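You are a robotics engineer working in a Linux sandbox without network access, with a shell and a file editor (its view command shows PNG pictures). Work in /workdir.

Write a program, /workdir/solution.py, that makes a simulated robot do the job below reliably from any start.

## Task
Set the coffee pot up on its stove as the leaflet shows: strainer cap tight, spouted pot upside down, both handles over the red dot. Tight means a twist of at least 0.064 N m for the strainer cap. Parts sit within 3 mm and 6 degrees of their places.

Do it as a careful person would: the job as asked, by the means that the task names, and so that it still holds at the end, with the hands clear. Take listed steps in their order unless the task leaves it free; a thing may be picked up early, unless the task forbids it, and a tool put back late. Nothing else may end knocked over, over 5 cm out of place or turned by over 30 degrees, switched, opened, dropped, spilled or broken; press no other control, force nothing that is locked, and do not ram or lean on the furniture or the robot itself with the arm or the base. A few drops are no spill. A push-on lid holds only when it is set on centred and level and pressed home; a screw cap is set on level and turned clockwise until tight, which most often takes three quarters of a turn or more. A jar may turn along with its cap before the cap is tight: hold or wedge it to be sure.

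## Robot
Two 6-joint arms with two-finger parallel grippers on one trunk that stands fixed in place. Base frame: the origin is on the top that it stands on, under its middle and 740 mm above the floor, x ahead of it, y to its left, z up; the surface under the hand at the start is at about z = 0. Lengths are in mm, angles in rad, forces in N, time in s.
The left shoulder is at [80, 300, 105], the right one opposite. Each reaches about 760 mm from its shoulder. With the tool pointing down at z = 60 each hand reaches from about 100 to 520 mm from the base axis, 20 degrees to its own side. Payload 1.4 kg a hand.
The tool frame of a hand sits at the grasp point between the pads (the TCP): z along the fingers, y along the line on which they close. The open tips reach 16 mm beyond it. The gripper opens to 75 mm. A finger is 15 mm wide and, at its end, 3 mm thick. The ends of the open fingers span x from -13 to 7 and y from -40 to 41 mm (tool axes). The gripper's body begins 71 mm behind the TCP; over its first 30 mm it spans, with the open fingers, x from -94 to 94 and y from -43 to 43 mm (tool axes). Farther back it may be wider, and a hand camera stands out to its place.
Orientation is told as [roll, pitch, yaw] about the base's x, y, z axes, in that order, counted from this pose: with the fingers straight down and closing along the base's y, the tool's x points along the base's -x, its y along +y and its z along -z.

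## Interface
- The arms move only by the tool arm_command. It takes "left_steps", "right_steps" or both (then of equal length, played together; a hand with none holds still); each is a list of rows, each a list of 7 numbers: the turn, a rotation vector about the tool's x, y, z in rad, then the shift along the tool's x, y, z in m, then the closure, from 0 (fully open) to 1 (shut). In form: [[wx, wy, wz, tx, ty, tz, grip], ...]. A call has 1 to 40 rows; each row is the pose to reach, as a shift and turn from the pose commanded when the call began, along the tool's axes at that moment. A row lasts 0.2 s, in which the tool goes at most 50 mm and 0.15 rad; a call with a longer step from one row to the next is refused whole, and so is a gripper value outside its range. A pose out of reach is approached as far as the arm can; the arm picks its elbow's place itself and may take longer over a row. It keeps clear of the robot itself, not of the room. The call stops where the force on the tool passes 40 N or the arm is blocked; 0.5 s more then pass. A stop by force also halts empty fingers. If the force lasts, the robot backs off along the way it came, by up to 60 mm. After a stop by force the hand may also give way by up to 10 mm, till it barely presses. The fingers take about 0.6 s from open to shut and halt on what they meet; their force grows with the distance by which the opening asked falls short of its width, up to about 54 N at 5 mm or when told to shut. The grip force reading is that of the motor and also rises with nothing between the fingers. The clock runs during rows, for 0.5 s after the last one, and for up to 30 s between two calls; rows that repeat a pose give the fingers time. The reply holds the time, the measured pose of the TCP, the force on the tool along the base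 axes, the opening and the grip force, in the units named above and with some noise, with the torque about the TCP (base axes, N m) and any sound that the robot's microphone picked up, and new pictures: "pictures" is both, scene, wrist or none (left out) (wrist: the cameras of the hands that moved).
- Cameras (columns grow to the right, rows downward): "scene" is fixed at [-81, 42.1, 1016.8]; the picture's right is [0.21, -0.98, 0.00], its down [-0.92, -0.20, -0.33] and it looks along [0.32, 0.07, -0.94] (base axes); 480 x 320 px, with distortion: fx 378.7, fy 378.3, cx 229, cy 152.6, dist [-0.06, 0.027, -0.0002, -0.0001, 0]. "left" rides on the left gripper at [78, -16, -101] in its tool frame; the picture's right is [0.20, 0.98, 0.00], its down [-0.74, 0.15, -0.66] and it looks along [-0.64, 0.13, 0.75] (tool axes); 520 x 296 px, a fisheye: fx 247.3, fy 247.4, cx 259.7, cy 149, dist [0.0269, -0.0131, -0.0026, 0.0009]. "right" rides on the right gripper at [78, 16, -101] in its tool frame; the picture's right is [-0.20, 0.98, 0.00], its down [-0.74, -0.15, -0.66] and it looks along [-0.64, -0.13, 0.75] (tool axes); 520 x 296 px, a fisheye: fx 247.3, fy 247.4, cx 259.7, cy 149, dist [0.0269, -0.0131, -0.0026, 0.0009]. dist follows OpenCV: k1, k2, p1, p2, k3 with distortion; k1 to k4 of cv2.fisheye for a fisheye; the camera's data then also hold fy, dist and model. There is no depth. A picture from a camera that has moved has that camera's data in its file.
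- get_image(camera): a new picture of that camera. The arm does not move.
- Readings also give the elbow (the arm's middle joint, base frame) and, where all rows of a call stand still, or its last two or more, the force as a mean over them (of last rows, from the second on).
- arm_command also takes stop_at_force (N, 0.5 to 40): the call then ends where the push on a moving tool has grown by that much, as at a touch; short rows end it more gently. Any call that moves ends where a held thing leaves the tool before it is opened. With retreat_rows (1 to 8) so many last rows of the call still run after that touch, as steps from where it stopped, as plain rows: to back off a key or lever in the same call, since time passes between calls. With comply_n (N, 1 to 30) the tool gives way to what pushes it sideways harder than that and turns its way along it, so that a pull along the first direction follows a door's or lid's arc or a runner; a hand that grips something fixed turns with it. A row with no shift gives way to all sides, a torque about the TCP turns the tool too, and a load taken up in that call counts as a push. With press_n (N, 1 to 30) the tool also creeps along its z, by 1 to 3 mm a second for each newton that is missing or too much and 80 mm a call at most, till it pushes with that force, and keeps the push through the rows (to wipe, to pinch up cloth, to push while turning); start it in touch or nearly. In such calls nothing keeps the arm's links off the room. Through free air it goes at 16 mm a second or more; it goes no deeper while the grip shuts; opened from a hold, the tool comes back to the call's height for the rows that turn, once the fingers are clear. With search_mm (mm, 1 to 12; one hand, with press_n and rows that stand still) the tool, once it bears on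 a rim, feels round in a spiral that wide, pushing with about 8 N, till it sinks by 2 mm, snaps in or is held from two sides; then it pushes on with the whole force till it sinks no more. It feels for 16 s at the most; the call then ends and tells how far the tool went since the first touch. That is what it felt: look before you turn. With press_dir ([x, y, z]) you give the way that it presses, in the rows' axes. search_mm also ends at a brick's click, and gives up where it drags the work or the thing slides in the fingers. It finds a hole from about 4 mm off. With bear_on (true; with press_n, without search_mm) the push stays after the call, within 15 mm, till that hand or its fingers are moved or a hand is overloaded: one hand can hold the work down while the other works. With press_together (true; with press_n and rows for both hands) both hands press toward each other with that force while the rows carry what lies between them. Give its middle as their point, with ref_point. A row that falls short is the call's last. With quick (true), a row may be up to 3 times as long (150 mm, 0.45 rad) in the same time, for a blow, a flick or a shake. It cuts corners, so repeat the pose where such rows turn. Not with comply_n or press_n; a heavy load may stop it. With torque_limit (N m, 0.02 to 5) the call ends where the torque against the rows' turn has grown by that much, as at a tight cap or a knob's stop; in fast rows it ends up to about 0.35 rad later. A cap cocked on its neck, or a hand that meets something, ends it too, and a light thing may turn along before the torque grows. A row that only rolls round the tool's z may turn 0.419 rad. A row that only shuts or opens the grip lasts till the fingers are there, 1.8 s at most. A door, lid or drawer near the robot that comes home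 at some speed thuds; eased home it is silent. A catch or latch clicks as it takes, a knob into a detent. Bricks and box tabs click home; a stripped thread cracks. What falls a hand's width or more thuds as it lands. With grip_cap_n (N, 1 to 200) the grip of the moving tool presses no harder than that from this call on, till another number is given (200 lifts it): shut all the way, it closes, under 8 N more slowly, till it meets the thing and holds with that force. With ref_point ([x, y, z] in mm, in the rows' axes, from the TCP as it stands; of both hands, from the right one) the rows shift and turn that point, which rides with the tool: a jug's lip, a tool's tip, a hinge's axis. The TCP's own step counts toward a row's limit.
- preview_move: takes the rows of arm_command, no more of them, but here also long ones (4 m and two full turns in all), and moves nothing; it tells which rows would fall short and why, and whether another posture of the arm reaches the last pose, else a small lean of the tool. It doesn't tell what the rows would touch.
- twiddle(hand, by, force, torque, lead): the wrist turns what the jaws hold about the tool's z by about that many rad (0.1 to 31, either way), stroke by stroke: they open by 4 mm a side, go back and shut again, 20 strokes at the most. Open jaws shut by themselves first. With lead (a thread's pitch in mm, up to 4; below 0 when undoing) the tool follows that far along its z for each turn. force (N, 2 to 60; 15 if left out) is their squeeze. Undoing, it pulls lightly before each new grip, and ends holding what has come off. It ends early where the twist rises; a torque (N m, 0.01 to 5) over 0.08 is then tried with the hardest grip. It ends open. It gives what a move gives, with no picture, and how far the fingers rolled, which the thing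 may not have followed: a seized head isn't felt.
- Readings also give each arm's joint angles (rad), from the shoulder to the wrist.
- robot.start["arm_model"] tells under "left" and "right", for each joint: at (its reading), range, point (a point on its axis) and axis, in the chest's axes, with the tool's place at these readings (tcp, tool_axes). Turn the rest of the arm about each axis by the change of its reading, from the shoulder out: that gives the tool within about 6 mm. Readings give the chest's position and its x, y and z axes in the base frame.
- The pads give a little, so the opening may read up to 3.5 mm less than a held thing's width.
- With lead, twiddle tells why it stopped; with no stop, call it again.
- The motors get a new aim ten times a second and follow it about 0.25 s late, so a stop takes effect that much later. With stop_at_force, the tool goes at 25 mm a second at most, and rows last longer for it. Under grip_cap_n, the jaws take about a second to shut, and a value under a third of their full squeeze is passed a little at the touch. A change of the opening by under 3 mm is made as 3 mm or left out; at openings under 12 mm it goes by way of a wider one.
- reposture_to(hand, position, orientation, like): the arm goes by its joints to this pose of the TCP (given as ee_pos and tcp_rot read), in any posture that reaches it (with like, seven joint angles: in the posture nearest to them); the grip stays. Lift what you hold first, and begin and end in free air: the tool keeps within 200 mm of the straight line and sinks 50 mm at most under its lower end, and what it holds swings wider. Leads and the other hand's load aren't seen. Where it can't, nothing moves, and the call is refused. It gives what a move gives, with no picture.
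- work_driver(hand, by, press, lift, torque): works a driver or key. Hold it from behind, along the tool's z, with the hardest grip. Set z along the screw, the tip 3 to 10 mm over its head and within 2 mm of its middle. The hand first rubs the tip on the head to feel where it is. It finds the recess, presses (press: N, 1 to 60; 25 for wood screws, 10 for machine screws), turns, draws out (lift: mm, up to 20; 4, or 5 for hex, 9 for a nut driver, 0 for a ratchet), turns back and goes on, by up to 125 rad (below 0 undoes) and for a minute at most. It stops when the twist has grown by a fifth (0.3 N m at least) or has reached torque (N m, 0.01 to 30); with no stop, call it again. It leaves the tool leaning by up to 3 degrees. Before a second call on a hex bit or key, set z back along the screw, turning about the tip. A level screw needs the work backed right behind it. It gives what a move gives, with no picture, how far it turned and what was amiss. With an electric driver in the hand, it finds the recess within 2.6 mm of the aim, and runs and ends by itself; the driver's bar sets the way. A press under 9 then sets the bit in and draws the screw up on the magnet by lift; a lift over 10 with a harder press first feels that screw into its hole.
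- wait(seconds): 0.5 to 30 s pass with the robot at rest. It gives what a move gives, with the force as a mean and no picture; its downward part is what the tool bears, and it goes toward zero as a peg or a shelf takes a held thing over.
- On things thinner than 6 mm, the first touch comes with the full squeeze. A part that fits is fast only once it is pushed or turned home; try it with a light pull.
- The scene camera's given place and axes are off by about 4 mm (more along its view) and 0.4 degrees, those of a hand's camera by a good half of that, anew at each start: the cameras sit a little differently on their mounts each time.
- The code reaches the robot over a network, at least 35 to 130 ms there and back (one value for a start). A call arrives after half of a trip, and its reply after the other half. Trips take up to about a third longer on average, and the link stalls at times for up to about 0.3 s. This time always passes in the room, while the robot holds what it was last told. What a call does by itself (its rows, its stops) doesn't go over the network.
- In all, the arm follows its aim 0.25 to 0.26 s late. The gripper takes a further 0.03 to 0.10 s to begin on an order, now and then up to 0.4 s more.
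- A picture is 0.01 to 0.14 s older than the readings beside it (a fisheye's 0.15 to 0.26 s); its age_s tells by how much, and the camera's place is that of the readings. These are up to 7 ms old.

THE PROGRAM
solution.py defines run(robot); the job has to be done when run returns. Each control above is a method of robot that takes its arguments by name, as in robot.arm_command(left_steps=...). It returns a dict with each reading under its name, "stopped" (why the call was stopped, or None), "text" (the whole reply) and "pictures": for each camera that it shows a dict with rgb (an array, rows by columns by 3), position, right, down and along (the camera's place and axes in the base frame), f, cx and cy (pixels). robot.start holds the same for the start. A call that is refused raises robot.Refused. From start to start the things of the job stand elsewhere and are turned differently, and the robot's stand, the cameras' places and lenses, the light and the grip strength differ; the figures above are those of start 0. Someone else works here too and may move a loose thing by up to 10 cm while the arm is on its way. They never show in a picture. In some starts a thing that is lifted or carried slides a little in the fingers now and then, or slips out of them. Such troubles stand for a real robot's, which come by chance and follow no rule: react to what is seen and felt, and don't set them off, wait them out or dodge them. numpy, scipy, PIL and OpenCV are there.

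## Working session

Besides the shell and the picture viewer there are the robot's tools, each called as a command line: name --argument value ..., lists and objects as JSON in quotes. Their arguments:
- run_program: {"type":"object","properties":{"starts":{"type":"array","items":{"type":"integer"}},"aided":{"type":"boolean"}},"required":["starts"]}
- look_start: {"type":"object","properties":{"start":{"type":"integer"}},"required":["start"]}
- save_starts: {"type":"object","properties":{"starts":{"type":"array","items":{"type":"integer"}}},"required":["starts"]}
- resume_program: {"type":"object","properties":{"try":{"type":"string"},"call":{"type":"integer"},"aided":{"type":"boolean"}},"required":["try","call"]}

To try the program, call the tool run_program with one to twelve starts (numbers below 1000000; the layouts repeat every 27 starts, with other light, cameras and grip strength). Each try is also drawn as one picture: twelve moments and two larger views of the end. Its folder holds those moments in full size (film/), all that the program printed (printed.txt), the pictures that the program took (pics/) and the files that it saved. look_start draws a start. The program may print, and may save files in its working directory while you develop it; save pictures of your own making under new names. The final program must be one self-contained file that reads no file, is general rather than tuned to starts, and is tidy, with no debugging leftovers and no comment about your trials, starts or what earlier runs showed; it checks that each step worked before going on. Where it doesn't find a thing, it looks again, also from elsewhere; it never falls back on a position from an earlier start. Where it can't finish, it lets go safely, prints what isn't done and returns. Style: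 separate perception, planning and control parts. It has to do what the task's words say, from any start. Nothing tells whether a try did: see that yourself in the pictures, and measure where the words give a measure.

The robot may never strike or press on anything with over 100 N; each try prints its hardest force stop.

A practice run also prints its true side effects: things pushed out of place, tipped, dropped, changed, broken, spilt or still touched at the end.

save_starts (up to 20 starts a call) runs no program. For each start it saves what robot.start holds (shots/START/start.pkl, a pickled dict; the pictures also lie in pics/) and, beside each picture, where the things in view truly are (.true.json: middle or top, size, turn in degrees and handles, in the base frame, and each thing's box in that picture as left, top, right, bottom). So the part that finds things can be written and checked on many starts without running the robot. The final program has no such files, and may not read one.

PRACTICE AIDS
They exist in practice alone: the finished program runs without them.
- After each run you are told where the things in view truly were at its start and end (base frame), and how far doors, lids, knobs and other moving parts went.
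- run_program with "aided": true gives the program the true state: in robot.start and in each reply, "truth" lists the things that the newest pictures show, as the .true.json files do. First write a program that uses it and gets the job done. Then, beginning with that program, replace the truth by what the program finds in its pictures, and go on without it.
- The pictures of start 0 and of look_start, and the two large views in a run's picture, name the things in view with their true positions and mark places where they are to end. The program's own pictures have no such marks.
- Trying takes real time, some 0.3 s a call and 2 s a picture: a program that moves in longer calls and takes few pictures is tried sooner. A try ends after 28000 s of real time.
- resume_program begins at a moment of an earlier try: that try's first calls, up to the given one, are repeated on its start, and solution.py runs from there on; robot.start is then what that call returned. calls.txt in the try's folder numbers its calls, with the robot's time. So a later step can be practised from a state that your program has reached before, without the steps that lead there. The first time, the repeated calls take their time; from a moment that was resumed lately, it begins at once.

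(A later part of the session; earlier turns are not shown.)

```bash
cd /workdir && cat src/8_job.py
```

```text
# ======================================================================================
# The job: finding everything
# ======================================================================================

class Survey:
    """Finds the things and sees each from close by, which also shows the arms' errors."""

    def __init__(self, crew):
        self.crew, self.eyes, self.world = crew, crew.eyes, crew.world
        self.mottle = {}
        self.calibrated = set()

    def scan_scene(self, pictures=None):
        pictures = pictures or self.crew.robot.get_image(camera="scene")["pictures"]
        picture = self.eyes.prepare("scene", pictures["scene"])
        if self.eyes.leaflet is None:
            self.eyes.find_leaflet(picture)
        self.eyes.map_table(picture)
        self.eyes.scan(picture, 8)

    def searches(self):
        """Searches from one place after another, and pauses after each."""
        for swing in (0.5, 1.2):
            for hand in HANDS:
                self.crew.park(hand, swing)
            self.scan_scene()
            yield
            self.scan_scene()
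            yield
        for hand in HANDS:
            for tool in lookouts(hand):
                self.crew.park(other_hand(hand))
                if self.crew.space(hand).clearance(tool) > 25:
                    self.crew.travel(hand, tool, 25, look=True)
                    self.crew.look(hand)
                    self.eyes.scan(self.crew.last_picture, 15)
                    yield

    def calibrate(self, hand):
        """Looks at the stove from several sides."""
        if hand not in self.calibrated and "stove" in self.eyes.confirmed:
            self.calibrated.add(hand)
            for turn in (0, 1.2, -1.2):
                self.crew.view(hand, "stove", turn, 35)

    def confirm(self, name):
        """Sees a find from close by, or gives it up."""
        for hand, turn in itertools.product(self.crew.hands_by_distance(name), (0, 1.0)):
            self.calibrate(hand)
            if self.crew.view(hand, name, turn, 35 if name == "stove" else 25):
                self.eyes.confirmed.add(name)
                if name in CANS:
                    self.mottle[name] = self.eyes.unevenness(self.crew.last_picture, name)
                return
        self.eyes.forget(name)

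    def tell_cans_apart(self):
        if all(self.world.parent[name] is None for name in CANS) and self.mottle["pot"] > self.mottle["boiler"]:
            places = [self.world.pose_of(name) for name in CANS]
            for name, place in zip(CANS, places[::-1]):
                self.world.put(name, None, place, on_table(3, 0.25))
            self.mottle = dict(zip(CANS, sorted(self.mottle.values(), reverse=True)))

    def complete(self):
        """Goes on until every thing is confirmed."""
        searches = self.searches()
        while len(self.eyes.confirmed) < len(THINGS):
            if next(searches, True):
                missing = ", ".join(name for name in THINGS if name not in self.eyes.confirmed)
                raise Trouble(f"could not find the {missing}")
            finds = [name for name in self.world.things() if name not in self.eyes.confirmed]
            for name in sorted(finds, key=lambda name: (name != "stove", self.crew.hands_by_distance(name))):
                self.confirm(name)
        self.tell_cans_apart()
        for hand in HANDS:
            self.calibrate(hand)


# ======================================================================================
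# The job: handling the parts
# ======================================================================================

# How a part may move as it is gripped, and afterwards, along and about the tool's axes.
AT_THE_GRIP = np.array([0.4, 1.3, 0.3, 0.008, 0.005, 0.02])
IN_THE_FINGERS = np.array([0.15, 0.05, 0.15, 0.001, 0.004, 0.002])
RETRY_OFFSETS = [(0, 0), (0, 0), (1.3, 0), (-1.3, 0), (0, 1.3), (0, -1.3)]

# The boiler's handle nearly outweighs it: let go with the handle up, it would rock over the posts.
HANDLE_DIP = radians(2)


def descent(entry):
    """The heights of a part on its way down: close together where it may catch, the last under its seat."""
    last = -1.5
    heights = [height for height in (entry - 5, entry - 11) if height > last + 3]
    return heights + list(np.linspace(entry - 11, last, int(max(entry - 11, 0) / 13) + 2)[1:])


class Handling:
    """Picks parts up, and sets them on the stove or on the table."""

    def __init__(self, crew, stack):
        self.crew, self.eyes, self.world, self.stack = crew, crew.eyes, crew.world, stack

    def is_holding(self, hand):
        name = self.world.held_by(hand)
        return name is not None and self.crew.arms[hand].opening > PARTS[name].width - 5

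    def check_hold(self, hand):
        if not self.is_holding(hand):
            raise Trouble(f"the {self.world.held_by(hand)} is no longer in the fingers")

    def expect(self, hand, name):
        """Looks for a part, which has to show itself or by what it carries."""
        if not self.crew.look(hand, name) & set(self.world.with_riders(name)):
            raise Missing(name)

    def bring(self, name, setbacks):
        """Takes a part to its seat, or to a spot from which it can be taken there."""
        seat = self.stack.seat_of(name)
        transfer, is_direct = plan_transfer(self.eyes, name, seat, setbacks)
        turn = pose(rotation=rot_z(yaw_of(inverse(seat) @ transfer.goal)) @ rot_y(HANDLE_DIP * (name == "boiler")))
        is_seated, is_near = self.stack.is_seated(name), norm(self.stack.miss_of(name)[:3, 3]) < 10
        self.crew.park(other_hand(transfer.hand))
        if transfer.opening < FULL_OPENING:
            self.crew.arms[transfer.hand].set_opening(transfer.opening)
        self.reach_for(name, transfer.hand, transfer.hold)
        self.grip(name, transfer.hand)
        if is_direct and is_near:
            self.seat(name, transfer.hand, turn, 2.5 if is_seated else min(PARTS[name].entry, 11) + 3)
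            return
        self.lift(name, transfer.hand)
        checkpoint(self, name + " held", transfer=transfer, turn=turn)
        if is_direct:
            self.put_on(name, transfer.hand, turn)
        else:
            self.put_down(name, transfer.hand, transfer.goal)

    # --- picking up

    def reach_for(self, name, hand, hold):
        """Brings the open fingers round a part, looking on the way."""
        arm, planned = self.crew.arms[hand], self.world.pose_of(name)

        def grasp():
            return level(self.world.pose_of(name)) @ hold

        def check():
            self.expect(hand, name)
            change = inverse(planned) @ self.world.pose_of(name)
            if norm(change[:3, 3]) > 15 or abs(yaw_of(change)) > 0.3:
                raise Trouble(f"the {name} has been moved")

        top = max(carry(self.world.pose_of(rider), (0, 0, THINGS[rider].height))[2]
                  for rider in self.world.with_riders(name))
        just_above = top - planned[2, 3] - PARTS[name].tip_height + 14
        self.crew.travel(hand, backed_off(grasp(), TransferPlanner.HOVER), look=True)
        check()
        arm.go(backed_off(grasp(), just_above), CARRYING, look=True)
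        check()
        arm.go(grasp(), look=True)
        check()
        self.home_in(hand, grasp, name)

    def home_in(self, hand, target, name):
        arm = self.crew.arms[hand]
        for tolerance in (1.3, 1.5, 1.8, 2.2):
            if norm(arm.tool[:3, 3] - target()[:3, 3]) > tolerance:
                arm.go(target(), look=True)
                self.crew.look(hand, name)

    def grip(self, name, hand):
        arm, width = self.crew.arms[hand], PARTS[name].width
        self.world.hand_over(name, hand)
        arm.set_opening(width + 6, 2)
        arm.set_opening(width - 10, 4, pictures="wrist")
        self.world.loosen(name, AT_THE_GRIP)
        if abs(arm.opening - width) > 4.5:
            raise Trouble(f"the fingers did not close on the {name}")
        self.crew.look(hand, name)

    def lift(self, name, hand):
        arm = self.crew.arms[hand]
        height = self.stack.miss_of(name)[2, 3]
        is_on_stove = norm(self.stack.miss_of(name)[:2, 3]) < 30
        arm.go(raised(arm.tool, PARTS[name].entry + 10 - height if is_on_stove else TransferPlanner.LIFT), look=True)
        self.check_hold(hand)
        self.world.loosen(name, 2 * IN_THE_FINGERS)
        self.crew.look(hand, name)

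    # --- putting on the stove

    def tool_for(self, name, turn, height):
        """The pose of the tool that holds a part over its seat."""
        return raised(self.stack.seat_of(name), height) @ turn @ inverse(self.world.value[name])

    def look_at_work(self, name, hand):
        """Looks at a held part and its seat. Returns the things that were seen."""
        self.check_hold(hand)
        return self.crew.look(hand, name, PARTS[name].base)

    def put_on(self, name, hand, turn):
        part = PARTS[name]
        self.crew.travel(hand, self.tool_for(name, turn, part.entry + 14), look=True)
        self.world.loosen(name, 2 * IN_THE_FINGERS)
        seen = self.look_at_work(name, hand)
        if name not in seen:
            raise Trouble(f"the {name} cannot be made out in the fingers")
        if not seen & set(self.world.with_riders(part.base)):
            raise Missing(part.base)
        self.crew.travel(hand, self.tool_for(name, turn, part.entry + 8), 5, look=True)
        self.look_at_work(name, hand)
        self.seat(name, hand, turn, part.entry + 3)

    def seat(self, name, hand, turn, height):
        """Centres a held part at a height, lowers it, and lets go; tries again where it catches."""
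        for count, offset in enumerate(RETRY_OFFSETS, 1):
            aim = turn @ pose((*offset, 0))
            self.align(name, hand, aim, height)
            above = self.crew.arms[hand].tool
            # A cap that has caught the thread would take the basket with it, so it is never carried off.
            if self.lower(name, hand, aim, height) or (name == "cap" and count == len(RETRY_OFFSETS)):
                self.leave_on_stove(name, hand)
                return
            self.back_out(name, hand, above)
        raise Trouble(f"the {name} does not go onto its seat")

    def align(self, name, hand, aim, height):
        """Holds a part at a height over its seat, and corrects until it is centred."""
        for attempt in range(7):
            self.crew.arms[hand].go(self.tool_for(name, aim, height), is_free=height > PARTS[name].entry, look=True)
            self.look_at_work(name, hand)
            miss = inverse(aim) @ self.stack.miss_of(name)
            if norm(miss[:2, 3]) < 0.6 + 0.15 * attempt and abs(yaw_of(miss)) < 0.015 and miss[2, 3] < height + 2.5:
                return

    def lower(self, name, hand, aim, start):
        """Lowers a part onto its seat in steps. Tells whether it got there."""
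        for height in descent(min(start, PARTS[name].entry)):
            self.crew.arms[hand].go(self.tool_for(name, aim, height), is_free=False, look=True)
            self.world.loosen(name, IN_THE_FINGERS)
            self.stack.nudge()
            self.look_at_work(name, hand)
            miss = self.stack.miss_of(name)
            if miss[2, 3] > max(height, 0) + 4 or (height > 0 and self.stack.is_boiler_upset()):
                return False
        handle_dip = -miss[2, 0]
        return miss[2, 3] < PARTS[name].guided and (name != "boiler" or handle_dip > HANDLE_DIP / 4)

    def back_out(self, name, hand, above):
        """Goes up again by the way it came, and checks that the boiler still stands."""
        self.crew.arms[hand].go(above, is_free=False, look=True)
        self.stack.nudge(4)
        self.look_at_work(name, hand)
        self.stack.settle()
        if self.stack.is_boiler_upset():
            raise Trouble("the boiler has been pushed off its seat")

    def leave_on_stove(self, name, hand):
        self.world.hand_over(name, PARTS[name].base)
        self.stack.nudge()
        self.let_go(name, hand)
        self.world.loosen(name, spread_of(1.0, 3, 0.04, 0.02))
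        self.stack.settle(name)
        self.expect(hand, name)

    # --- putting down

    def put_down(self, name, hand, place):
        arm = self.crew.arms[hand]
        self.crew.travel(hand, raised(place, TransferPlanner.LIFT) @ inverse(self.world.value[name]), look=True)
        self.check_hold(hand)
        self.world.loosen(name, 2 * IN_THE_FINGERS)
        self.crew.look(hand, name)
        for height in (6, -2):
            arm.go(raised(place, height) @ inverse(self.world.value[name]), is_free=height > 0)
        self.drop_from_mind(name, 3)
        self.let_go(name, hand)
        self.expect(hand, name)

    def drop_from_mind(self, name, doubt):
        """Takes a part to stand on the table, under where it was last."""
        place = self.world.pose_of(name)
        self.world.put(name, None, upright(*place[:2, 3], 0, yaw_of(place)), on_table(doubt, 0.03 * doubt))

    def let_go(self, name, hand):
        """Opens the fingers and rises clear of the part."""
        arm = self.crew.arms[hand]
        arm.set_opening(PARTS[name].width + 6, 4)
        arm.set_opening(FULL_OPENING, 2)
        self.rise(hand)

    def rise(self, hand):
        """Goes straight up, as far as the arm can, until the fingers are over all that is near them."""
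        arm, space = self.crew.arms[hand], self.crew.space(hand)
        tops = [solid.outline()[:, 2].max() for name in self.world.things() if name not in self.world.with_riders(hand)
                for solid in self.eyes.solids_of(name) if norm(solid.frame[:2, 3] - arm.tool[:2, 3]) < 70]
        heights = np.linspace(max(max(tops, default=0) + 12 - space.lowest_point(arm.tool), 5), 0, 8)
        height = next((height for height in heights if space.joints(raised(arm.tool, height)) is not None), 0)
        arm.go(raised(arm.tool, height), look=True)


# ======================================================================================
# The job: screwing the cap down
# ======================================================================================

THREAD_ANGLE = 2 * pi * THREAD_LENGTH / THREAD_PITCH
LONG_STEP, SHORT_STEP, LAST_BIT = 0.3, 0.08, 0.2
TIGHT = 0.075


class Screwing:
    """Turns the cap in strokes. Pressing down keeps basket and boiler from turning along.

    Long strokes with a light press run the cap down the thread. Under the full press the fingers
    creep down the cap toward the basket, so it is drawn tight in a short stroke from a fresh grip,
    until the twist stands TIGHT (N m) above what the free thread and the joints' friction gave.
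    """

    def __init__(self, handling):
        self.handling, self.crew, self.world, self.stack = handling, handling.crew, handling.world, handling.stack
        self.turned = 0.0
        self.free_twists = []

    def hold(self, stroke, angle):
        """The pose of the tool round the cap, at an angle from the stroke's start."""
        return pose(self.world.pose_of("cap")[:3, 3] + (0, 0, 0.7)) @ hold_on("cap", stroke.start - angle, stroke.lean)

    def tighten(self, setbacks):
        stroke = plan_stroke(self.crew.eyes, self.crew.nearest_hand("cap"), setbacks)
        hand, arm = stroke.hand, self.crew.arms[stroke.hand]
        self.turned, self.free_twists = THREAD_ANGLE * self.stack.cap_sunk / THREAD_LENGTH, [0.08]
        self.crew.park(other_hand(hand))
        self.crew.travel(hand, raised(self.hold(stroke, 0), 25), look=True)
        self.look(hand)
        arm.go(self.hold(stroke, 0), look=True)
        for _ in range(int(1.5 * THREAD_ANGLE / stroke.span) + 7):
            self.look(hand)
            self.grip(stroke)
            angle = self.run_down(stroke) if self.turned < THREAD_ANGLE - LAST_BIT - 0.1 else self.draw_tight(stroke)
            self.release(stroke)
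            if self.stack.is_cap_tight:
                break
            arm.follow([self.hold(stroke, back) for back in np.linspace(angle, 0, 16)], CARRYING, look=True)
        self.handling.rise(hand)
        self.world.loosen("cap", spread_of(0, 2, 0, 0))
        self.look(hand)
        if not self.stack.is_cap_tight:
            raise Trouble("the cap does not come tight")

    def look(self, hand):
        """Checks the count of the turns against how far the cap is seen to have sunk."""
        self.handling.expect(hand, "cap")
        gap = self.stack.miss_of("cap")[2, 3]
        if abs(gap) > 1.4:
            self.stack.is_cap_tight = self.stack.is_cap_tight and gap < 0
            self.stack.cap_sunk = np.clip(self.stack.cap_sunk - gap, 0, THREAD_LENGTH)
            self.turned = THREAD_ANGLE * self.stack.cap_sunk / THREAD_LENGTH

    def grip(self, stroke):
        arm, width = self.crew.arms[stroke.hand], PARTS["cap"].width
        self.handling.home_in(stroke.hand, partial(self.hold, stroke, 0), "cap")
        arm.set_opening(width + 6, 2)
        arm.set_opening(width - 10, 4)
        if abs(arm.opening - width) > 4.5:
            raise Trouble("the fingers did not close on the cap")

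    def release(self, stroke):
        self.crew.arms[stroke.hand].relax()
        self.crew.arms[stroke.hand].set_opening(FULL_OPENING, 4)
        self.world.loosen("cap", spread_of(0.1, 0.6, 0.002, 0))
        self.world.loosen("boiler", spread_of(0.8, 0.1, 0.004, 0.05))

    def run_down(self, stroke):
        """One stroke along the free thread. Returns its angle."""
        span = min(stroke.span, THREAD_ANGLE - LAST_BIT - self.turned)
        steps = self.turn(stroke, np.linspace(0, span, int(span / LONG_STEP) + 2), LIGHT_PRESS)
        self.free_twists += [twist for angle, twist in steps if angle < SHORTEST_STROKE]
        return span

    def draw_tight(self, stroke):
        """One short stroke, until the twist is high twice running. Returns its angle."""
        hard_steps = 0
        for angle, twist in self.turn(stroke, np.arange(0, SHORTEST_STROKE, SHORT_STEP), FULL_PRESS):
            hard_steps = hard_steps + 1 if twist > np.median(self.free_twists) + TIGHT else 0
            # Half a turn beyond the thread's end, the basket can only have turned along with a tight cap.
            if hard_steps == 2 or self.turned > THREAD_ANGLE + pi:
                self.stack.is_cap_tight = True
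                break
        return angle

    def turn(self, stroke, angles, push):
        """Turns the gripped cap from angle to angle. Yields each with the twist there."""
        arm, axis = self.crew.arms[stroke.hand], pose(self.world.pose_of("cap")[:3, 3])
        gripped = inverse(axis) @ arm.tool
        for start, end in zip(angles, angles[1:]):
            twist = arm.press_along([axis @ upright(z=-THREAD_PITCH * angle / (2 * pi), yaw=-angle) @ gripped
                                     for angle in np.linspace(start, end, 2 + int((end - start) / 0.07))], push)
            self.count(end - start)
            yield end, twist

    def count(self, angle):
        self.turned += angle
        sunk = THREAD_LENGTH * min(self.turned / THREAD_ANGLE, 1)
        self.world.value["cap"][2, 3] -= sunk - self.stack.cap_sunk
        self.stack.cap_sunk = sunk


# ======================================================================================
# The job: its steps
# ======================================================================================

ATTEMPTS = 8

Step = namedtuple("Step", "words is_done do")


class Job:
    def __init__(self, robot):
        self.crew = Crew(robot)
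        self.world, self.eyes, self.stack = self.crew.world, self.crew.eyes, Stack(self.crew.world)
        self.survey, self.handling = Survey(self.crew), Handling(self.crew, self.stack)
        self.screwing = Screwing(self.handling)
        self.setbacks = 0
        self.straight = set()

    def place(self, name):
        """Brings a part until it is in place; the handles have to be the truer the fewer tries it took."""
        for degrees in (3, 3, 4, 4.5):
            if self.stack.is_in_place(name, degrees):
                return
            self.straight.discard(name)
            self.handling.bring(name, self.setbacks)
        if not self.stack.is_in_place(name, 5):
            raise Trouble(f"the {name} does not sit in its place")

    def is_cap_on(self):
        return self.world.parent.get("cap") == "basket" and (self.stack.cap_sunk > 1 or self.stack.is_seated("cap"))

    def place_cap(self):
        self.stack.cap_sunk, self.stack.is_cap_tight = 0.0, False
        self.place("cap")

    def tighten_cap(self):
        self.straight.clear()
        self.screwing.tighten(self.setbacks)

    def straighten(self, name):
        """Looks at a can until it is clear where its handle points, and puts it right if it is off."""
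        nearest = self.crew.nearest_hand(name)
        self.world.loosen(name, spread_of(0, 0, 0, 0.04))
        for hand, turn in itertools.product((nearest, other_hand(nearest)), (0, 0.8, -0.8)):
            if self.crew.view(hand, name, turn, 20) and self.world.doubt(name, "stove")[5, 5] < radians(0.6) ** 2:
                self.place(name)
                self.straight.add(name)
                return
        raise Missing(name)

    def steps(self):
        def placing(words, name):
            return Step(words, partial(self.stack.is_seated, name), partial(self.place, name))

        def aiming(name):
            return Step(f"the {name}'s handle over the dot", lambda: name in self.straight, partial(self.straighten, name))

        return [placing("the burner in its ring", "burner"),
                placing("the boiler on the posts", "boiler"),
                placing("the basket in the boiler", "basket"),
                Step("the cap on the basket", self.is_cap_on, self.place_cap),
                Step("the cap tight", lambda: self.stack.is_cap_tight, self.tighten_cap),
                aiming("boiler"),
                placing("the pot on top", "pot"),
                aiming("pot")]

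    def open_steps(self):
        return [step for step in self.steps() if not step.is_done()]

    def free_hands(self):
        """Puts down what a hand holds, and brings both hands up from the things."""
        for hand, arm in self.crew.arms.items():
            name = self.world.held_by(hand)
            if name and self.handling.is_holding(hand):
                self.handling.rise(hand)
                self.handling.put_down(name, hand, spot_for_held(self.eyes, hand))
            elif name:
                self.handling.drop_from_mind(name, 40)
                self.eyes.confirmed.discard(name)
            if arm.closure > 0:
                arm.relax()
                arm.set_opening(FULL_OPENING, 4)
            if self.crew.space(hand).clearance(arm.tool) < ROUTE_MARGIN + 3:
                self.handling.rise(hand)

    def work(self):
        """Does the first step that is open, again and again. After a setback it first frees the
        hands and finds what is lost."""
        attempts = Counter()
        while self.open_steps() and max(attempts.values(), default=0) < ATTEMPTS:
            words = "looking"
            try:
                self.free_hands()
                self.survey.complete()
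                for step in self.open_steps()[:1]:
                    words, self.setbacks = step.words, attempts[step.words]
                    checkpoint(self, words)
                    attempts[words] += 1
                    step.do()
                self.stack.settle()
            except Trouble as trouble:
                print("Setback:", trouble)
                attempts["looking"] += words == "looking"
                if isinstance(trouble, Missing) and self.world.parent.get(trouble.name) not in HANDS:
                    self.eyes.confirmed.discard(trouble.name)

    def run(self):
        self.survey.scan_scene(self.crew.robot.start["pictures"])
        self.work()
        if self.open_steps():
            print("Not done:", "; ".join(step.words for step in self.open_steps()))
        try:
            self.free_hands()
            for hand in HANDS:
                self.crew.park(hand)
        except Trouble as trouble:
            print("The hands may not be clear:", trouble)


def run(robot):
    Job(robot).run()
```

```bash
cd /workdir && cat src/6_planning.py
```

```text
# ======================================================================================
# Planning
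# ======================================================================================

JOINT_MARGIN = 0.04
ROUTE_MARGIN = 12.0
LEANS = (-0.6, -0.45, -0.3, -0.15, 0.0, 0.12, 0.25, 0.38, 0.52, 0.68, 0.85)
TURNS = np.arange(36) * 2 * pi / 36

# hold: the tool's pose in the part's frame. goal: where the part goes. opening: of the fingers on the way in.
Transfer = namedtuple("Transfer", "merit hand hold goal opening")


def stance(position, yaw, lean, bank=0.0):
    """A pose of the tool. With lean, the camera's side is lower and the fingers point ahead."""
    return pose(position, rot_z(yaw) @ rot_y(-lean) @ rot_x(bank) @ DOWN)


def to_polar(hand, tool):
    """Swing, radius, height, yaw from the radius, lean and bank, round the arm's foot."""
    x, y, z = tool[:3, 3] - FOOT[hand]
    axes, swing = tool[:3, :3] @ DOWN, atan2(y, x)
    return np.array([swing, hypot(x, y), z, wrap(atan2(axes[1, 0], axes[0, 0]) - swing),
                     asin(axes[2, 0]), atan2(axes[2, 1], axes[2, 2])])


def from_polar(hand, polar):
    swing, radius, z, yaw, lean, bank = polar
    return stance(FOOT[hand] + (radius * cos(swing), radius * sin(swing), z), swing + yaw, lean, bank)


def backed_off(tool, distance):
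    return tool @ pose((0, 0, -distance))


def straight_line(start, end, step=6.0):
    """Poses from one to another, without the first."""
    twist = to_twist(inverse(start) @ end)
    count = int(max(norm(twist[:3]), 150 * norm(twist[3:])) / step) + 1
    return [start @ from_twist(twist * k / count) for k in range(1, count + 1)]


def hold_on(name, turn, lean):
    """The tool's pose in the frame of a part that it holds."""
    part = PARTS[name]
    height = part.tip_height + part.depth * cos(lean) + 5.5 * abs(sin(lean))
    return stance((0, 0, height), turn, lean) @ pose((-1, 0, part.depth - 15.5))


class Space:
    """What one arm, with what it holds, has to keep clear of."""

    def __init__(self, eyes, hand, opening=None, without=()):
        world = self.world = eyes.world
        self.hand = hand
        self.fingers = finger_balls(eyes.opening[hand] if opening is None else opening)
        held = [name for name in world.with_riders(hand)[1:] if name not in without]
        self.load = np.vstack([np.zeros((0, 3))] + [solid.placed(world.relative(name, hand)[0]).outline()
                                                    for name in held for solid in THINGS[name].solids])
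        things = [solid for name in world.things() if name not in (*held, *without)
                  for solid in eyes.solids_of(name)]
        self.solids = SolidSet(things + eyes.fixtures)
        self.berths = np.array([0] * len(things) + [5 if solid in ARM_STANDS else 12 for solid in eyes.fixtures])[:, None]
        self.other_arm = None

    def mind_other_arm(self, eyes):
        self.other_arm = eyes.balls_of(other_hand(self.hand))
        return self

    def joints(self, tool, margin=JOINT_MARGIN):
        q = self.world.joints_at(self.hand, tool)
        return q if is_in_range(q, margin) else None

    def clearance(self, tool, over_table=True):
        """The least gap at a pose of the tool, in mm; far below zero if the arm cannot get there."""
        q = self.joints(tool)
        if q is None:
            return -1000.0
        balls = arm_balls(self.hand, q, self.fingers, tool)
        balls = np.vstack([balls, np.column_stack([carry(tool, self.load), np.zeros(len(self.load))])])
        links, moving, hand = balls[:7], balls[2:], balls[13:]
        gaps = [(self.solids.distances(moving[:, :3]) - self.berths - moving[:, 3]).min(),
                ball_gap(links, hand) - 10, mast_gap(self.hand, q)]
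        if over_table:
            gaps.append((hand[:, 2] - hand[:, 3]).min())
        if self.other_arm is not None:
            gaps.append(ball_gap(moving, self.other_arm) - 20)
        return min(gaps)

    def lowest_point(self, tool):
        return carry(tool, np.vstack([self.load, self.fingers[:, :3]]))[:, 2].min()

    def route(self, start, end, margin=ROUTE_MARGIN):
        """Poses of the tool that lead from one pose to another, keeping a held part level."""
        if self.joints(end, 0.01) is None:
            raise Trouble(f"a pose is out of the {self.hand} arm's reach")
        return Router(self, start, end, margin).route()


class Router:
    """Finds a way between two poses of the tool, in polar terms round the arm's foot."""

    SCALE = np.array([300, 1, 1, 110, 150, 150])

    def __init__(self, space, start, end, margin):
        self.space, self.margin = space, margin
        self.tool_at = partial(from_polar, space.hand)
        self.ends = np.array([to_polar(space.hand, start), to_polar(space.hand, end)])
        self.end_gaps = np.array([max(space.clearance(start), -25), max(space.clearance(end), 0)]) - 1
        self.hang = max(tool[2, 3] - space.lowest_point(tool) for tool in (start, end))

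    def is_clear(self, polar):
        """Near the ends it may be as tight as it is there."""
        allowed = (self.end_gaps + norm((self.ends - polar) * self.SCALE) / 8).min()
        return self.space.clearance(self.tool_at(polar)) >= min(allowed, self.margin)

    def between(self, start, end):
        return np.linspace(start, end, int(norm((end - start) * self.SCALE) / 12) + 2)[1:]

    def is_open(self, start, end):
        polars = self.between(start, end)[:-1]
        return all(self.is_clear(polars[k]) for k in sorted(range(len(polars)), key=lambda k: (k + 2) % 4))

    def above(self, polar, floor):
        """The pose raised until all that hangs from the hand is over a height, and drawn into reach."""
        for shift in (0, -15, 15, -30, 30, -45, -60, -80, -100, -130):
            candidate = np.array([polar[0], polar[1] + shift, max(polar[2], floor + self.hang), *polar[3:]])
            if self.space.joints(self.tool_at(candidate), 2 * JOINT_MARGIN) is not None:
                break
        return candidate

    def plain_ways(self):
        """Straight where it is near or high; else over the loose things, or lower or higher."""
        start, end = self.ends
        if norm(self.tool_at(start)[:3, 3] - self.tool_at(end)[:3, 3]) < 70 or self.ends[:, 2].min() - self.hang > 80:
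            yield [start, end]
        for floor in (85, 110, 150, 60, 200):
            yield [start, self.above(start, floor), self.above(end, floor), end]

    def random_way(self):
        """Grows a tree from each end toward random poses until the two meet."""
        random = np.random.default_rng(0)
        spread = np.array([0.3, 0, 0, 0.6, 0.05 if len(self.space.load) else 0.4, 0])
        trees = [[[end]] for end in self.ends]
        for count in range(900):
            goal = self.ends[0] + (self.ends[1] - self.ends[0]) * random.uniform(size=6) + random.normal(size=6) * spread
            goal[1:3] = random.uniform(110, 560), random.uniform(25, 230) + self.hang
            first = self.grow(trees[count % 2], goal, 8)
            second = self.grow(trees[1 - count % 2], first[-1], 100)
            if np.allclose(first[-1], second[-1]):
                return self.shortened((first + second[-2::-1])[::-1 if count % 2 else 1])
        raise Trouble(f"the {self.space.hand} arm finds no clear way")

    def grow(self, tree, goal, steps):
        """Lengthens the branch that ends nearest to a pose toward it, and returns that branch."""
        branch = tree[norm((np.array([branch[-1] for branch in tree]) - goal) * self.SCALE).argmin()]
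        for polar in itertools.takewhile(self.is_clear, self.between(branch[-1], goal)[:steps]):
            branch = branch + [polar]
            tree.append(branch)
        return branch

    def shortened(self, stops):
        kept, k = [stops[0]], 0
        while k < len(stops) - 1:
            k = next(j for j in range(len(stops) - 1, k, -1) if j == k + 1 or self.is_open(stops[k], stops[j]))
            kept.append(stops[k])
        return kept

    def route(self):
        stops = next((way for way in self.plain_ways()
                      if all(map(self.is_clear, way[1:-1])) and all(map(self.is_open, way, way[1:]))), None)
        stops = stops or self.random_way()
        return [self.tool_at(polar) for start, end in zip(stops, stops[1:]) for polar in self.between(start, end)]


def other_hand(hand):
    return HANDS[hand == HANDS[0]]


def ball_gap(some, others):
    return (norm(some[:, None, :3] - others[:, :3]) - some[:, None, 3] - others[:, 3]).min()


def parking_place(space, swing):
    """A high pose, swung outward by about an angle."""
    poses = [from_polar(space.hand, (-MIRROR[space.hand] * turn, radius, 235, 0, 0.5, 0))
             for turn in swing + np.array([0, 0.4, -0.4, 0.8, -0.8, -1.2]) for radius in (235, 205)]
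    return max(poses, key=lambda tool: min(space.clearance(tool), 26))


def lookouts(hand):
    """High poses from which the hand's camera, all in all, sees the table on its side."""
    return [from_polar(hand, (MIRROR[hand] * swing, radius, 190, MIRROR[hand] * yaw, 0.2, 0))
            for swing, radius, yaw in ((0.9, 230, 0.9), (1.3, 200, 1.2), (0.8, 230, 0), (0.1, 260, 0.4),
                                       (0.1, 260, -0.8), (-0.8, 230, -0.8), (0.5, 300, 1.7))]


def best_view(space, point, margin, turn=0.0):
    """A pose from which the hand's camera sees a point from above, yawed by about an angle from the radius."""
    swing = to_polar(space.hand, pose(point))[0]
    choices = itertools.product(np.arange(-4, 5) * 0.4, (-0.25, 0.0, 0.2, 0.4, 0.6, 0.75), (105, 140, 190, 250), (0.3, 0))

    def cost(choice):
        yaw, lean, distance, offset = choice
        return abs(yaw - turn) + 2 * abs(lean) + distance / 100 + 2 * (0.3 - offset)

    for yaw, lean, distance, offset in sorted(choices, key=cost):
        tool = stance(point, swing + yaw, lean) @ pose((offset * distance, 0, -distance))
        if tool[2, 3] > 100 and space.joints(tool, 0.1) is not None and space.clearance(tool) > margin:
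            return tool
    return None


def free_spots(eyes, name):
    """Places on the table with room for a part, those between the arms first."""
    others = set(eyes.world.things()) - set(eyes.world.with_riders(name))
    solids = SolidSet([solid for other in others for solid in eyes.solids_of(other)] + eyes.fixtures)
    spots = lattice(range(140, 361, 20), range(-380, 381, 20), [10])
    room = solids.distances(spots).min(0)
    chosen = []
    for k in np.argsort(norm(spots - (240, 0, 10)) - 3 * np.minimum(room, 110)):
        if room[k] > 55 and all(norm(spots[k] - spot) > 70 for spot in chosen) and eyes.is_on_table(spots[k], 25):
            chosen.append(spots[k])
    return [upright(x, y) for x, y, _ in chosen]


def spot_for_held(eyes, hand):
    """A place near by on which a hand can put down what it holds."""
    world, space = eyes.world, Space(eyes, hand)
    name = world.held_by(hand)
    yaw = yaw_of(world.pose_of(name))
    for spot in sorted(free_spots(eyes, name), key=lambda spot: norm(spot[:3, 3] - world.pose_of(name)[:3, 3])):
        for turn in sorted(wrap(TURNS), key=abs):
            place = spot @ upright(yaw=yaw + turn)
            tools = [raised(place, height) @ inverse(world.value[name]) for height in (0, 40, 80)]
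            if min(space.clearance(tool, over_table=False) for tool in tools) > 18:
                return place
    raise Trouble(f"there is no room to put the {name} down")


def level(place):
    return upright(*place[:3, 3], yaw_of(place))


class Stack:
    """Where the parts belong, and whether they are there."""

    # Screwing the cap takes the boiler along a little, so it is set on that much the other way.
    HEAD_START = radians(2.5)

    def __init__(self, world):
        self.world = world
        self.cap_sunk = 0.0
        self.is_cap_tight = False

    def height_of(self, name):
        return PARTS[name].seat - self.cap_sunk * (name == "cap")

    def height_over_table(self, name):
        return self.height_of(name) + self.height_over_table(PARTS[name].base) if name in PARTS else 0.0

    def seat_of(self, name):
        """Where a part belongs: on the axis of what carries it, turned as the stove is."""
        yaw = yaw_of(self.world.pose_of("stove")) + self.HEAD_START * (name == "boiler" and not self.cap_sunk)
        x, y, _ = carry(self.world.pose_of(PARTS[name].base), (0, 0, self.height_of(name)))
        return upright(x, y, self.height_over_table(name), yaw)

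    def miss_of(self, name):
        """The pose of a part's foot, seen from its seat."""
        return inverse(self.seat_of(name)) @ self.world.pose_of(name)

    def is_seated(self, name):
        if self.world.parent.get(name) != PARTS[name].base:
            return False
        miss = self.miss_of(name)
        return norm(miss[:2, 3]) < 2.8 and miss[2, 3] < 2.0 and tilt_of(miss) < radians(3.5)

    def is_in_place(self, name, degrees):
        return self.is_seated(name) and (not THINGS[name].has_yaw or abs(yaw_of(self.miss_of(name))) < radians(degrees))

    def settle(self, released=None):
        """Takes in that the seated parts, and those that were just let go, rest on their seats."""
        for name in PARTS:
            if name == released or (name, released) == ("basket", "cap") or self.is_seated(name):
                self.world.rest(name, self.height_of(name), PARTS[name].play)

    def nudge(self, strength=1.0):
        """Takes in that the boiler may have been touched."""
        if self.world.parent.get("boiler") == "stove":
            self.world.loosen("boiler", strength * spread_of(0.5, 0.1, 0.008, 0.015))

    def is_boiler_upset(self):
        return self.world.parent.get("boiler") == "stove" and not self.is_seated("boiler")


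class TransferPlanner:
    """Chooses the hand and the hold with which a part goes from its place to another.

    After setbacks it varies its choice, the more so the more there were.
    """

    HOVER, LIFT = 75.0, 25.0

    def __init__(self, eyes, name, setbacks, opening):
        random = np.random.default_rng(setbacks)
        self.whims = {key: random.uniform(0, 1.5 * setbacks) for key in (*HANDS, *LEANS, *range(1, 13))}
        self.world, self.name, self.part = eyes.world, name, PARTS[name]
        self.eyes, self.moving, self.opening = eyes, eyes.world.with_riders(name), opening
        self.wide = {hand: Space(eyes, hand, opening, self.moving) for hand in HANDS}
        self.narrow = {hand: Space(eyes, hand, self.part.width + 4, self.moving) for hand in HANDS}
        self.holds = self.own_holds()

    def own_holds(self):
        """The holds that leave the part's handle and spout free, with a merit each."""
        solids = THINGS[self.name].solids
        holds = {}
        for k, lean in itertools.product(range(len(TURNS)), LEANS):
            hold = hold_on(self.name, TURNS[k], lean)
            gap = 20.0
            if THINGS[self.name].has_yaw:
                balls = np.vstack([finger_balls(self.part.width), palm_balls("left"), palm_balls("right")])
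                gap = (SolidSet(solids[1:]).distances(carry(hold, balls[:, :3])) - balls[:, 3]).min()
            if gap > 7:
                off = abs(lean - self.part.lean)
                holds[k, lean] = min(gap, 16) / 2 - 10 * off - 12 * off ** 2
        return holds

    def merit_of(self, space, tools, least, enough):
        """Grows with the room round the hand and to the joints' ends; None if there is too little."""
        joints = [space.joints(tool, 2 * JOINT_MARGIN) for tool in tools]
        if any(q is None for q in joints):
            return None
        gap = min(space.clearance(tool, over_table=False) for tool in tools)
        palm = carry(tools[0], palm_balls(space.hand)[:, :3])[:, 2] - palm_balls(space.hand)[:, 3]
        slack = min(min((q - JOINT_LOW).min(), (JOINT_HIGH - q).min()) for q in joints)
        if gap < least or palm.min() < 8:
            return None
        return 8 * (min(gap, enough) - least) / (enough - least) + 20 * min(slack, 0.25)

    def in_the_open(self, hand, tool):
        return self.merit_of(self.wide[hand], [tool, backed_off(tool, self.HOVER), raised(tool, self.LIFT)], 4, 20)

    def on_stove(self, hand, tool):
        least, enough = (-6, 3) if self.name == "burner" else (-3, 1)
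        return self.merit_of(self.narrow[hand], [raised(tool, 2), raised(tool, self.part.entry + 14)], least, enough)

    def liking(self, hand, k, lean):
        return self.holds.get((k, lean), -50) / 2 + self.whims[hand] + self.whims[lean] + self.whims[1 + k // 3]

    def options(self, place, judge):
        """The merit of each hand and hold with the part at a place."""
        merits = {(hand, k, lean): judge(hand, place @ hold_on(self.name, TURNS[k], lean))
                  for hand in HANDS if norm(place[:2, 3] - FOOT[hand][:2]) < 680 for k, lean in self.holds}
        return {key: merit + self.liking(*key) for key, merit in merits.items() if merit is not None}

    def best(self, picks, drops, goal):
        """The best transfer that both ends allow. A round part may arrive turned."""
        best = None
        for (hand, k, lean), merit in picks.items():
            for j in [k] if THINGS[self.name].has_yaw else range(len(TURNS)):
                if (hand, j, lean) in drops and (best is None or merit + drops[hand, j, lean] > best.merit):
                    best = Transfer(merit + drops[hand, j, lean], hand, hold_on(self.name, TURNS[k], lean),
                                    goal @ upright(yaw=TURNS[j] - TURNS[k]), self.opening)
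        return best

    def has_room(self, place):
        points = np.vstack([solid.placed(place).outline() for solid in THINGS[self.name].solids])
        return self.wide[HANDS[0]].solids.distances(points).min() > 18

    def plan(self, goal):
        """A transfer to the goal or, if no hand can do that in one go, to a spot on the way.

        Returns it, or None, and whether it leads to the goal.
        """
        picks = self.options(level(self.world.pose_of(self.name)), self.in_the_open)
        drops = self.options(goal, self.on_stove)
        direct = self.best(picks, drops, goal)
        if not picks or (direct is not None and direct.merit > 23):
            return direct, True
        best = (direct.merit + 4, direct, True) if direct else (-np.inf, None, False)
        for spot in free_spots(self.eyes, self.name)[:14]:
            at_spot = {(hand, k, lean): self.in_the_open(hand, spot @ hold_on(self.name, TURNS[k], lean))
                       for hand, lean in {key[::2] for key in (*picks, *drops)} for k in range(len(TURNS))}
            for turn in range(0, len(TURNS), 2 if THINGS[self.name].has_yaw else len(TURNS)):
                if not self.has_room(spot @ upright(yaw=TURNS[turn])):
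                    continue
                there = {(hand, (k - turn) % len(TURNS), lean): merit + self.liking(hand, (k - turn) % len(TURNS), lean)
                         for (hand, k, lean), merit in at_spot.items() if merit is not None}
                first, second = self.best(picks, there, spot @ upright(yaw=TURNS[turn])), self.best(there, drops, goal)
                if first and second and min(first.merit, second.merit) > best[0]:
                    best = (min(first.merit, second.merit), first, False)
            if best[0] > 27:
                break
        return best[1:]


def plan_transfer(eyes, name, goal, setbacks):
    """Plans with the fingers wide open or, where there is no room for that, just wide enough."""
    for opening in (FULL_OPENING, PARTS[name].width + 10):
        transfer, is_direct = TransferPlanner(eyes, name, setbacks, opening).plan(goal)
        if transfer is not None:
            return transfer, is_direct
    raise Trouble(f"no hand can bring the {name} to the stove")


# A clockwise stroke round the cap: the hand, its lean, the hold's first yaw, and how far it turns.
Stroke = namedtuple("Stroke", "merit hand lean start span")
SHORTEST_STROKE = 0.62


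def can_press(space, tool):
    """Whether the open hand has room at a pose and over it, and the arm can be told to press there."""
    q = space.joints(tool, 0.12)
    if q is None or min(space.clearance(tool), space.clearance(raised(tool, 25))) < 7:
        return False
    command = q + press_offset(space.hand, q, FULL_PRESS)
    balls = arm_balls(space.hand, command, OPEN_FINGERS)
    return is_in_range(command, 0.06) and min(mast_gap(space.hand, command), ball_gap(balls[:7], balls[13:])) > 10


def plan_stroke(eyes, preferred, setbacks):
    """The longest stroke that a hand can make, with a liking for one hand and for a slight lean."""
    place, random = pose(eyes.world.pose_of("cap")[:3, 3]), np.random.default_rng(setbacks)
    strokes = []
    for hand, lean in itertools.product(HANDS, [lean for lean in LEANS if lean > 0]):
        space = Space(eyes, hand, FULL_OPENING, ["cap"])
        is_free = [can_press(space, place @ hold_on("cap", yaw, lean)) for yaw in TURNS]
        liking = 4 * (hand == preferred) - 15 * abs(lean - 0.25) + random.uniform(0, 3 * setbacks)
        for first in range(len(TURNS)):
            longest = max(17 - 2 * setbacks, 6)
            count = next((n for n in range(longest) if not is_free[first - n]), longest)
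            span = (count - 1) * TURNS[1]
            if span > SHORTEST_STROKE:
                off_middle = abs(space.joints(place @ hold_on("cap", TURNS[first - count // 2], lean))[5])
                strokes.append(Stroke(count - off_middle + liking, hand, lean, TURNS[first], span))
    if not strokes:
        raise Trouble("no hand can turn the cap")
    return max(strokes, key=lambda stroke: stroke.merit)
```

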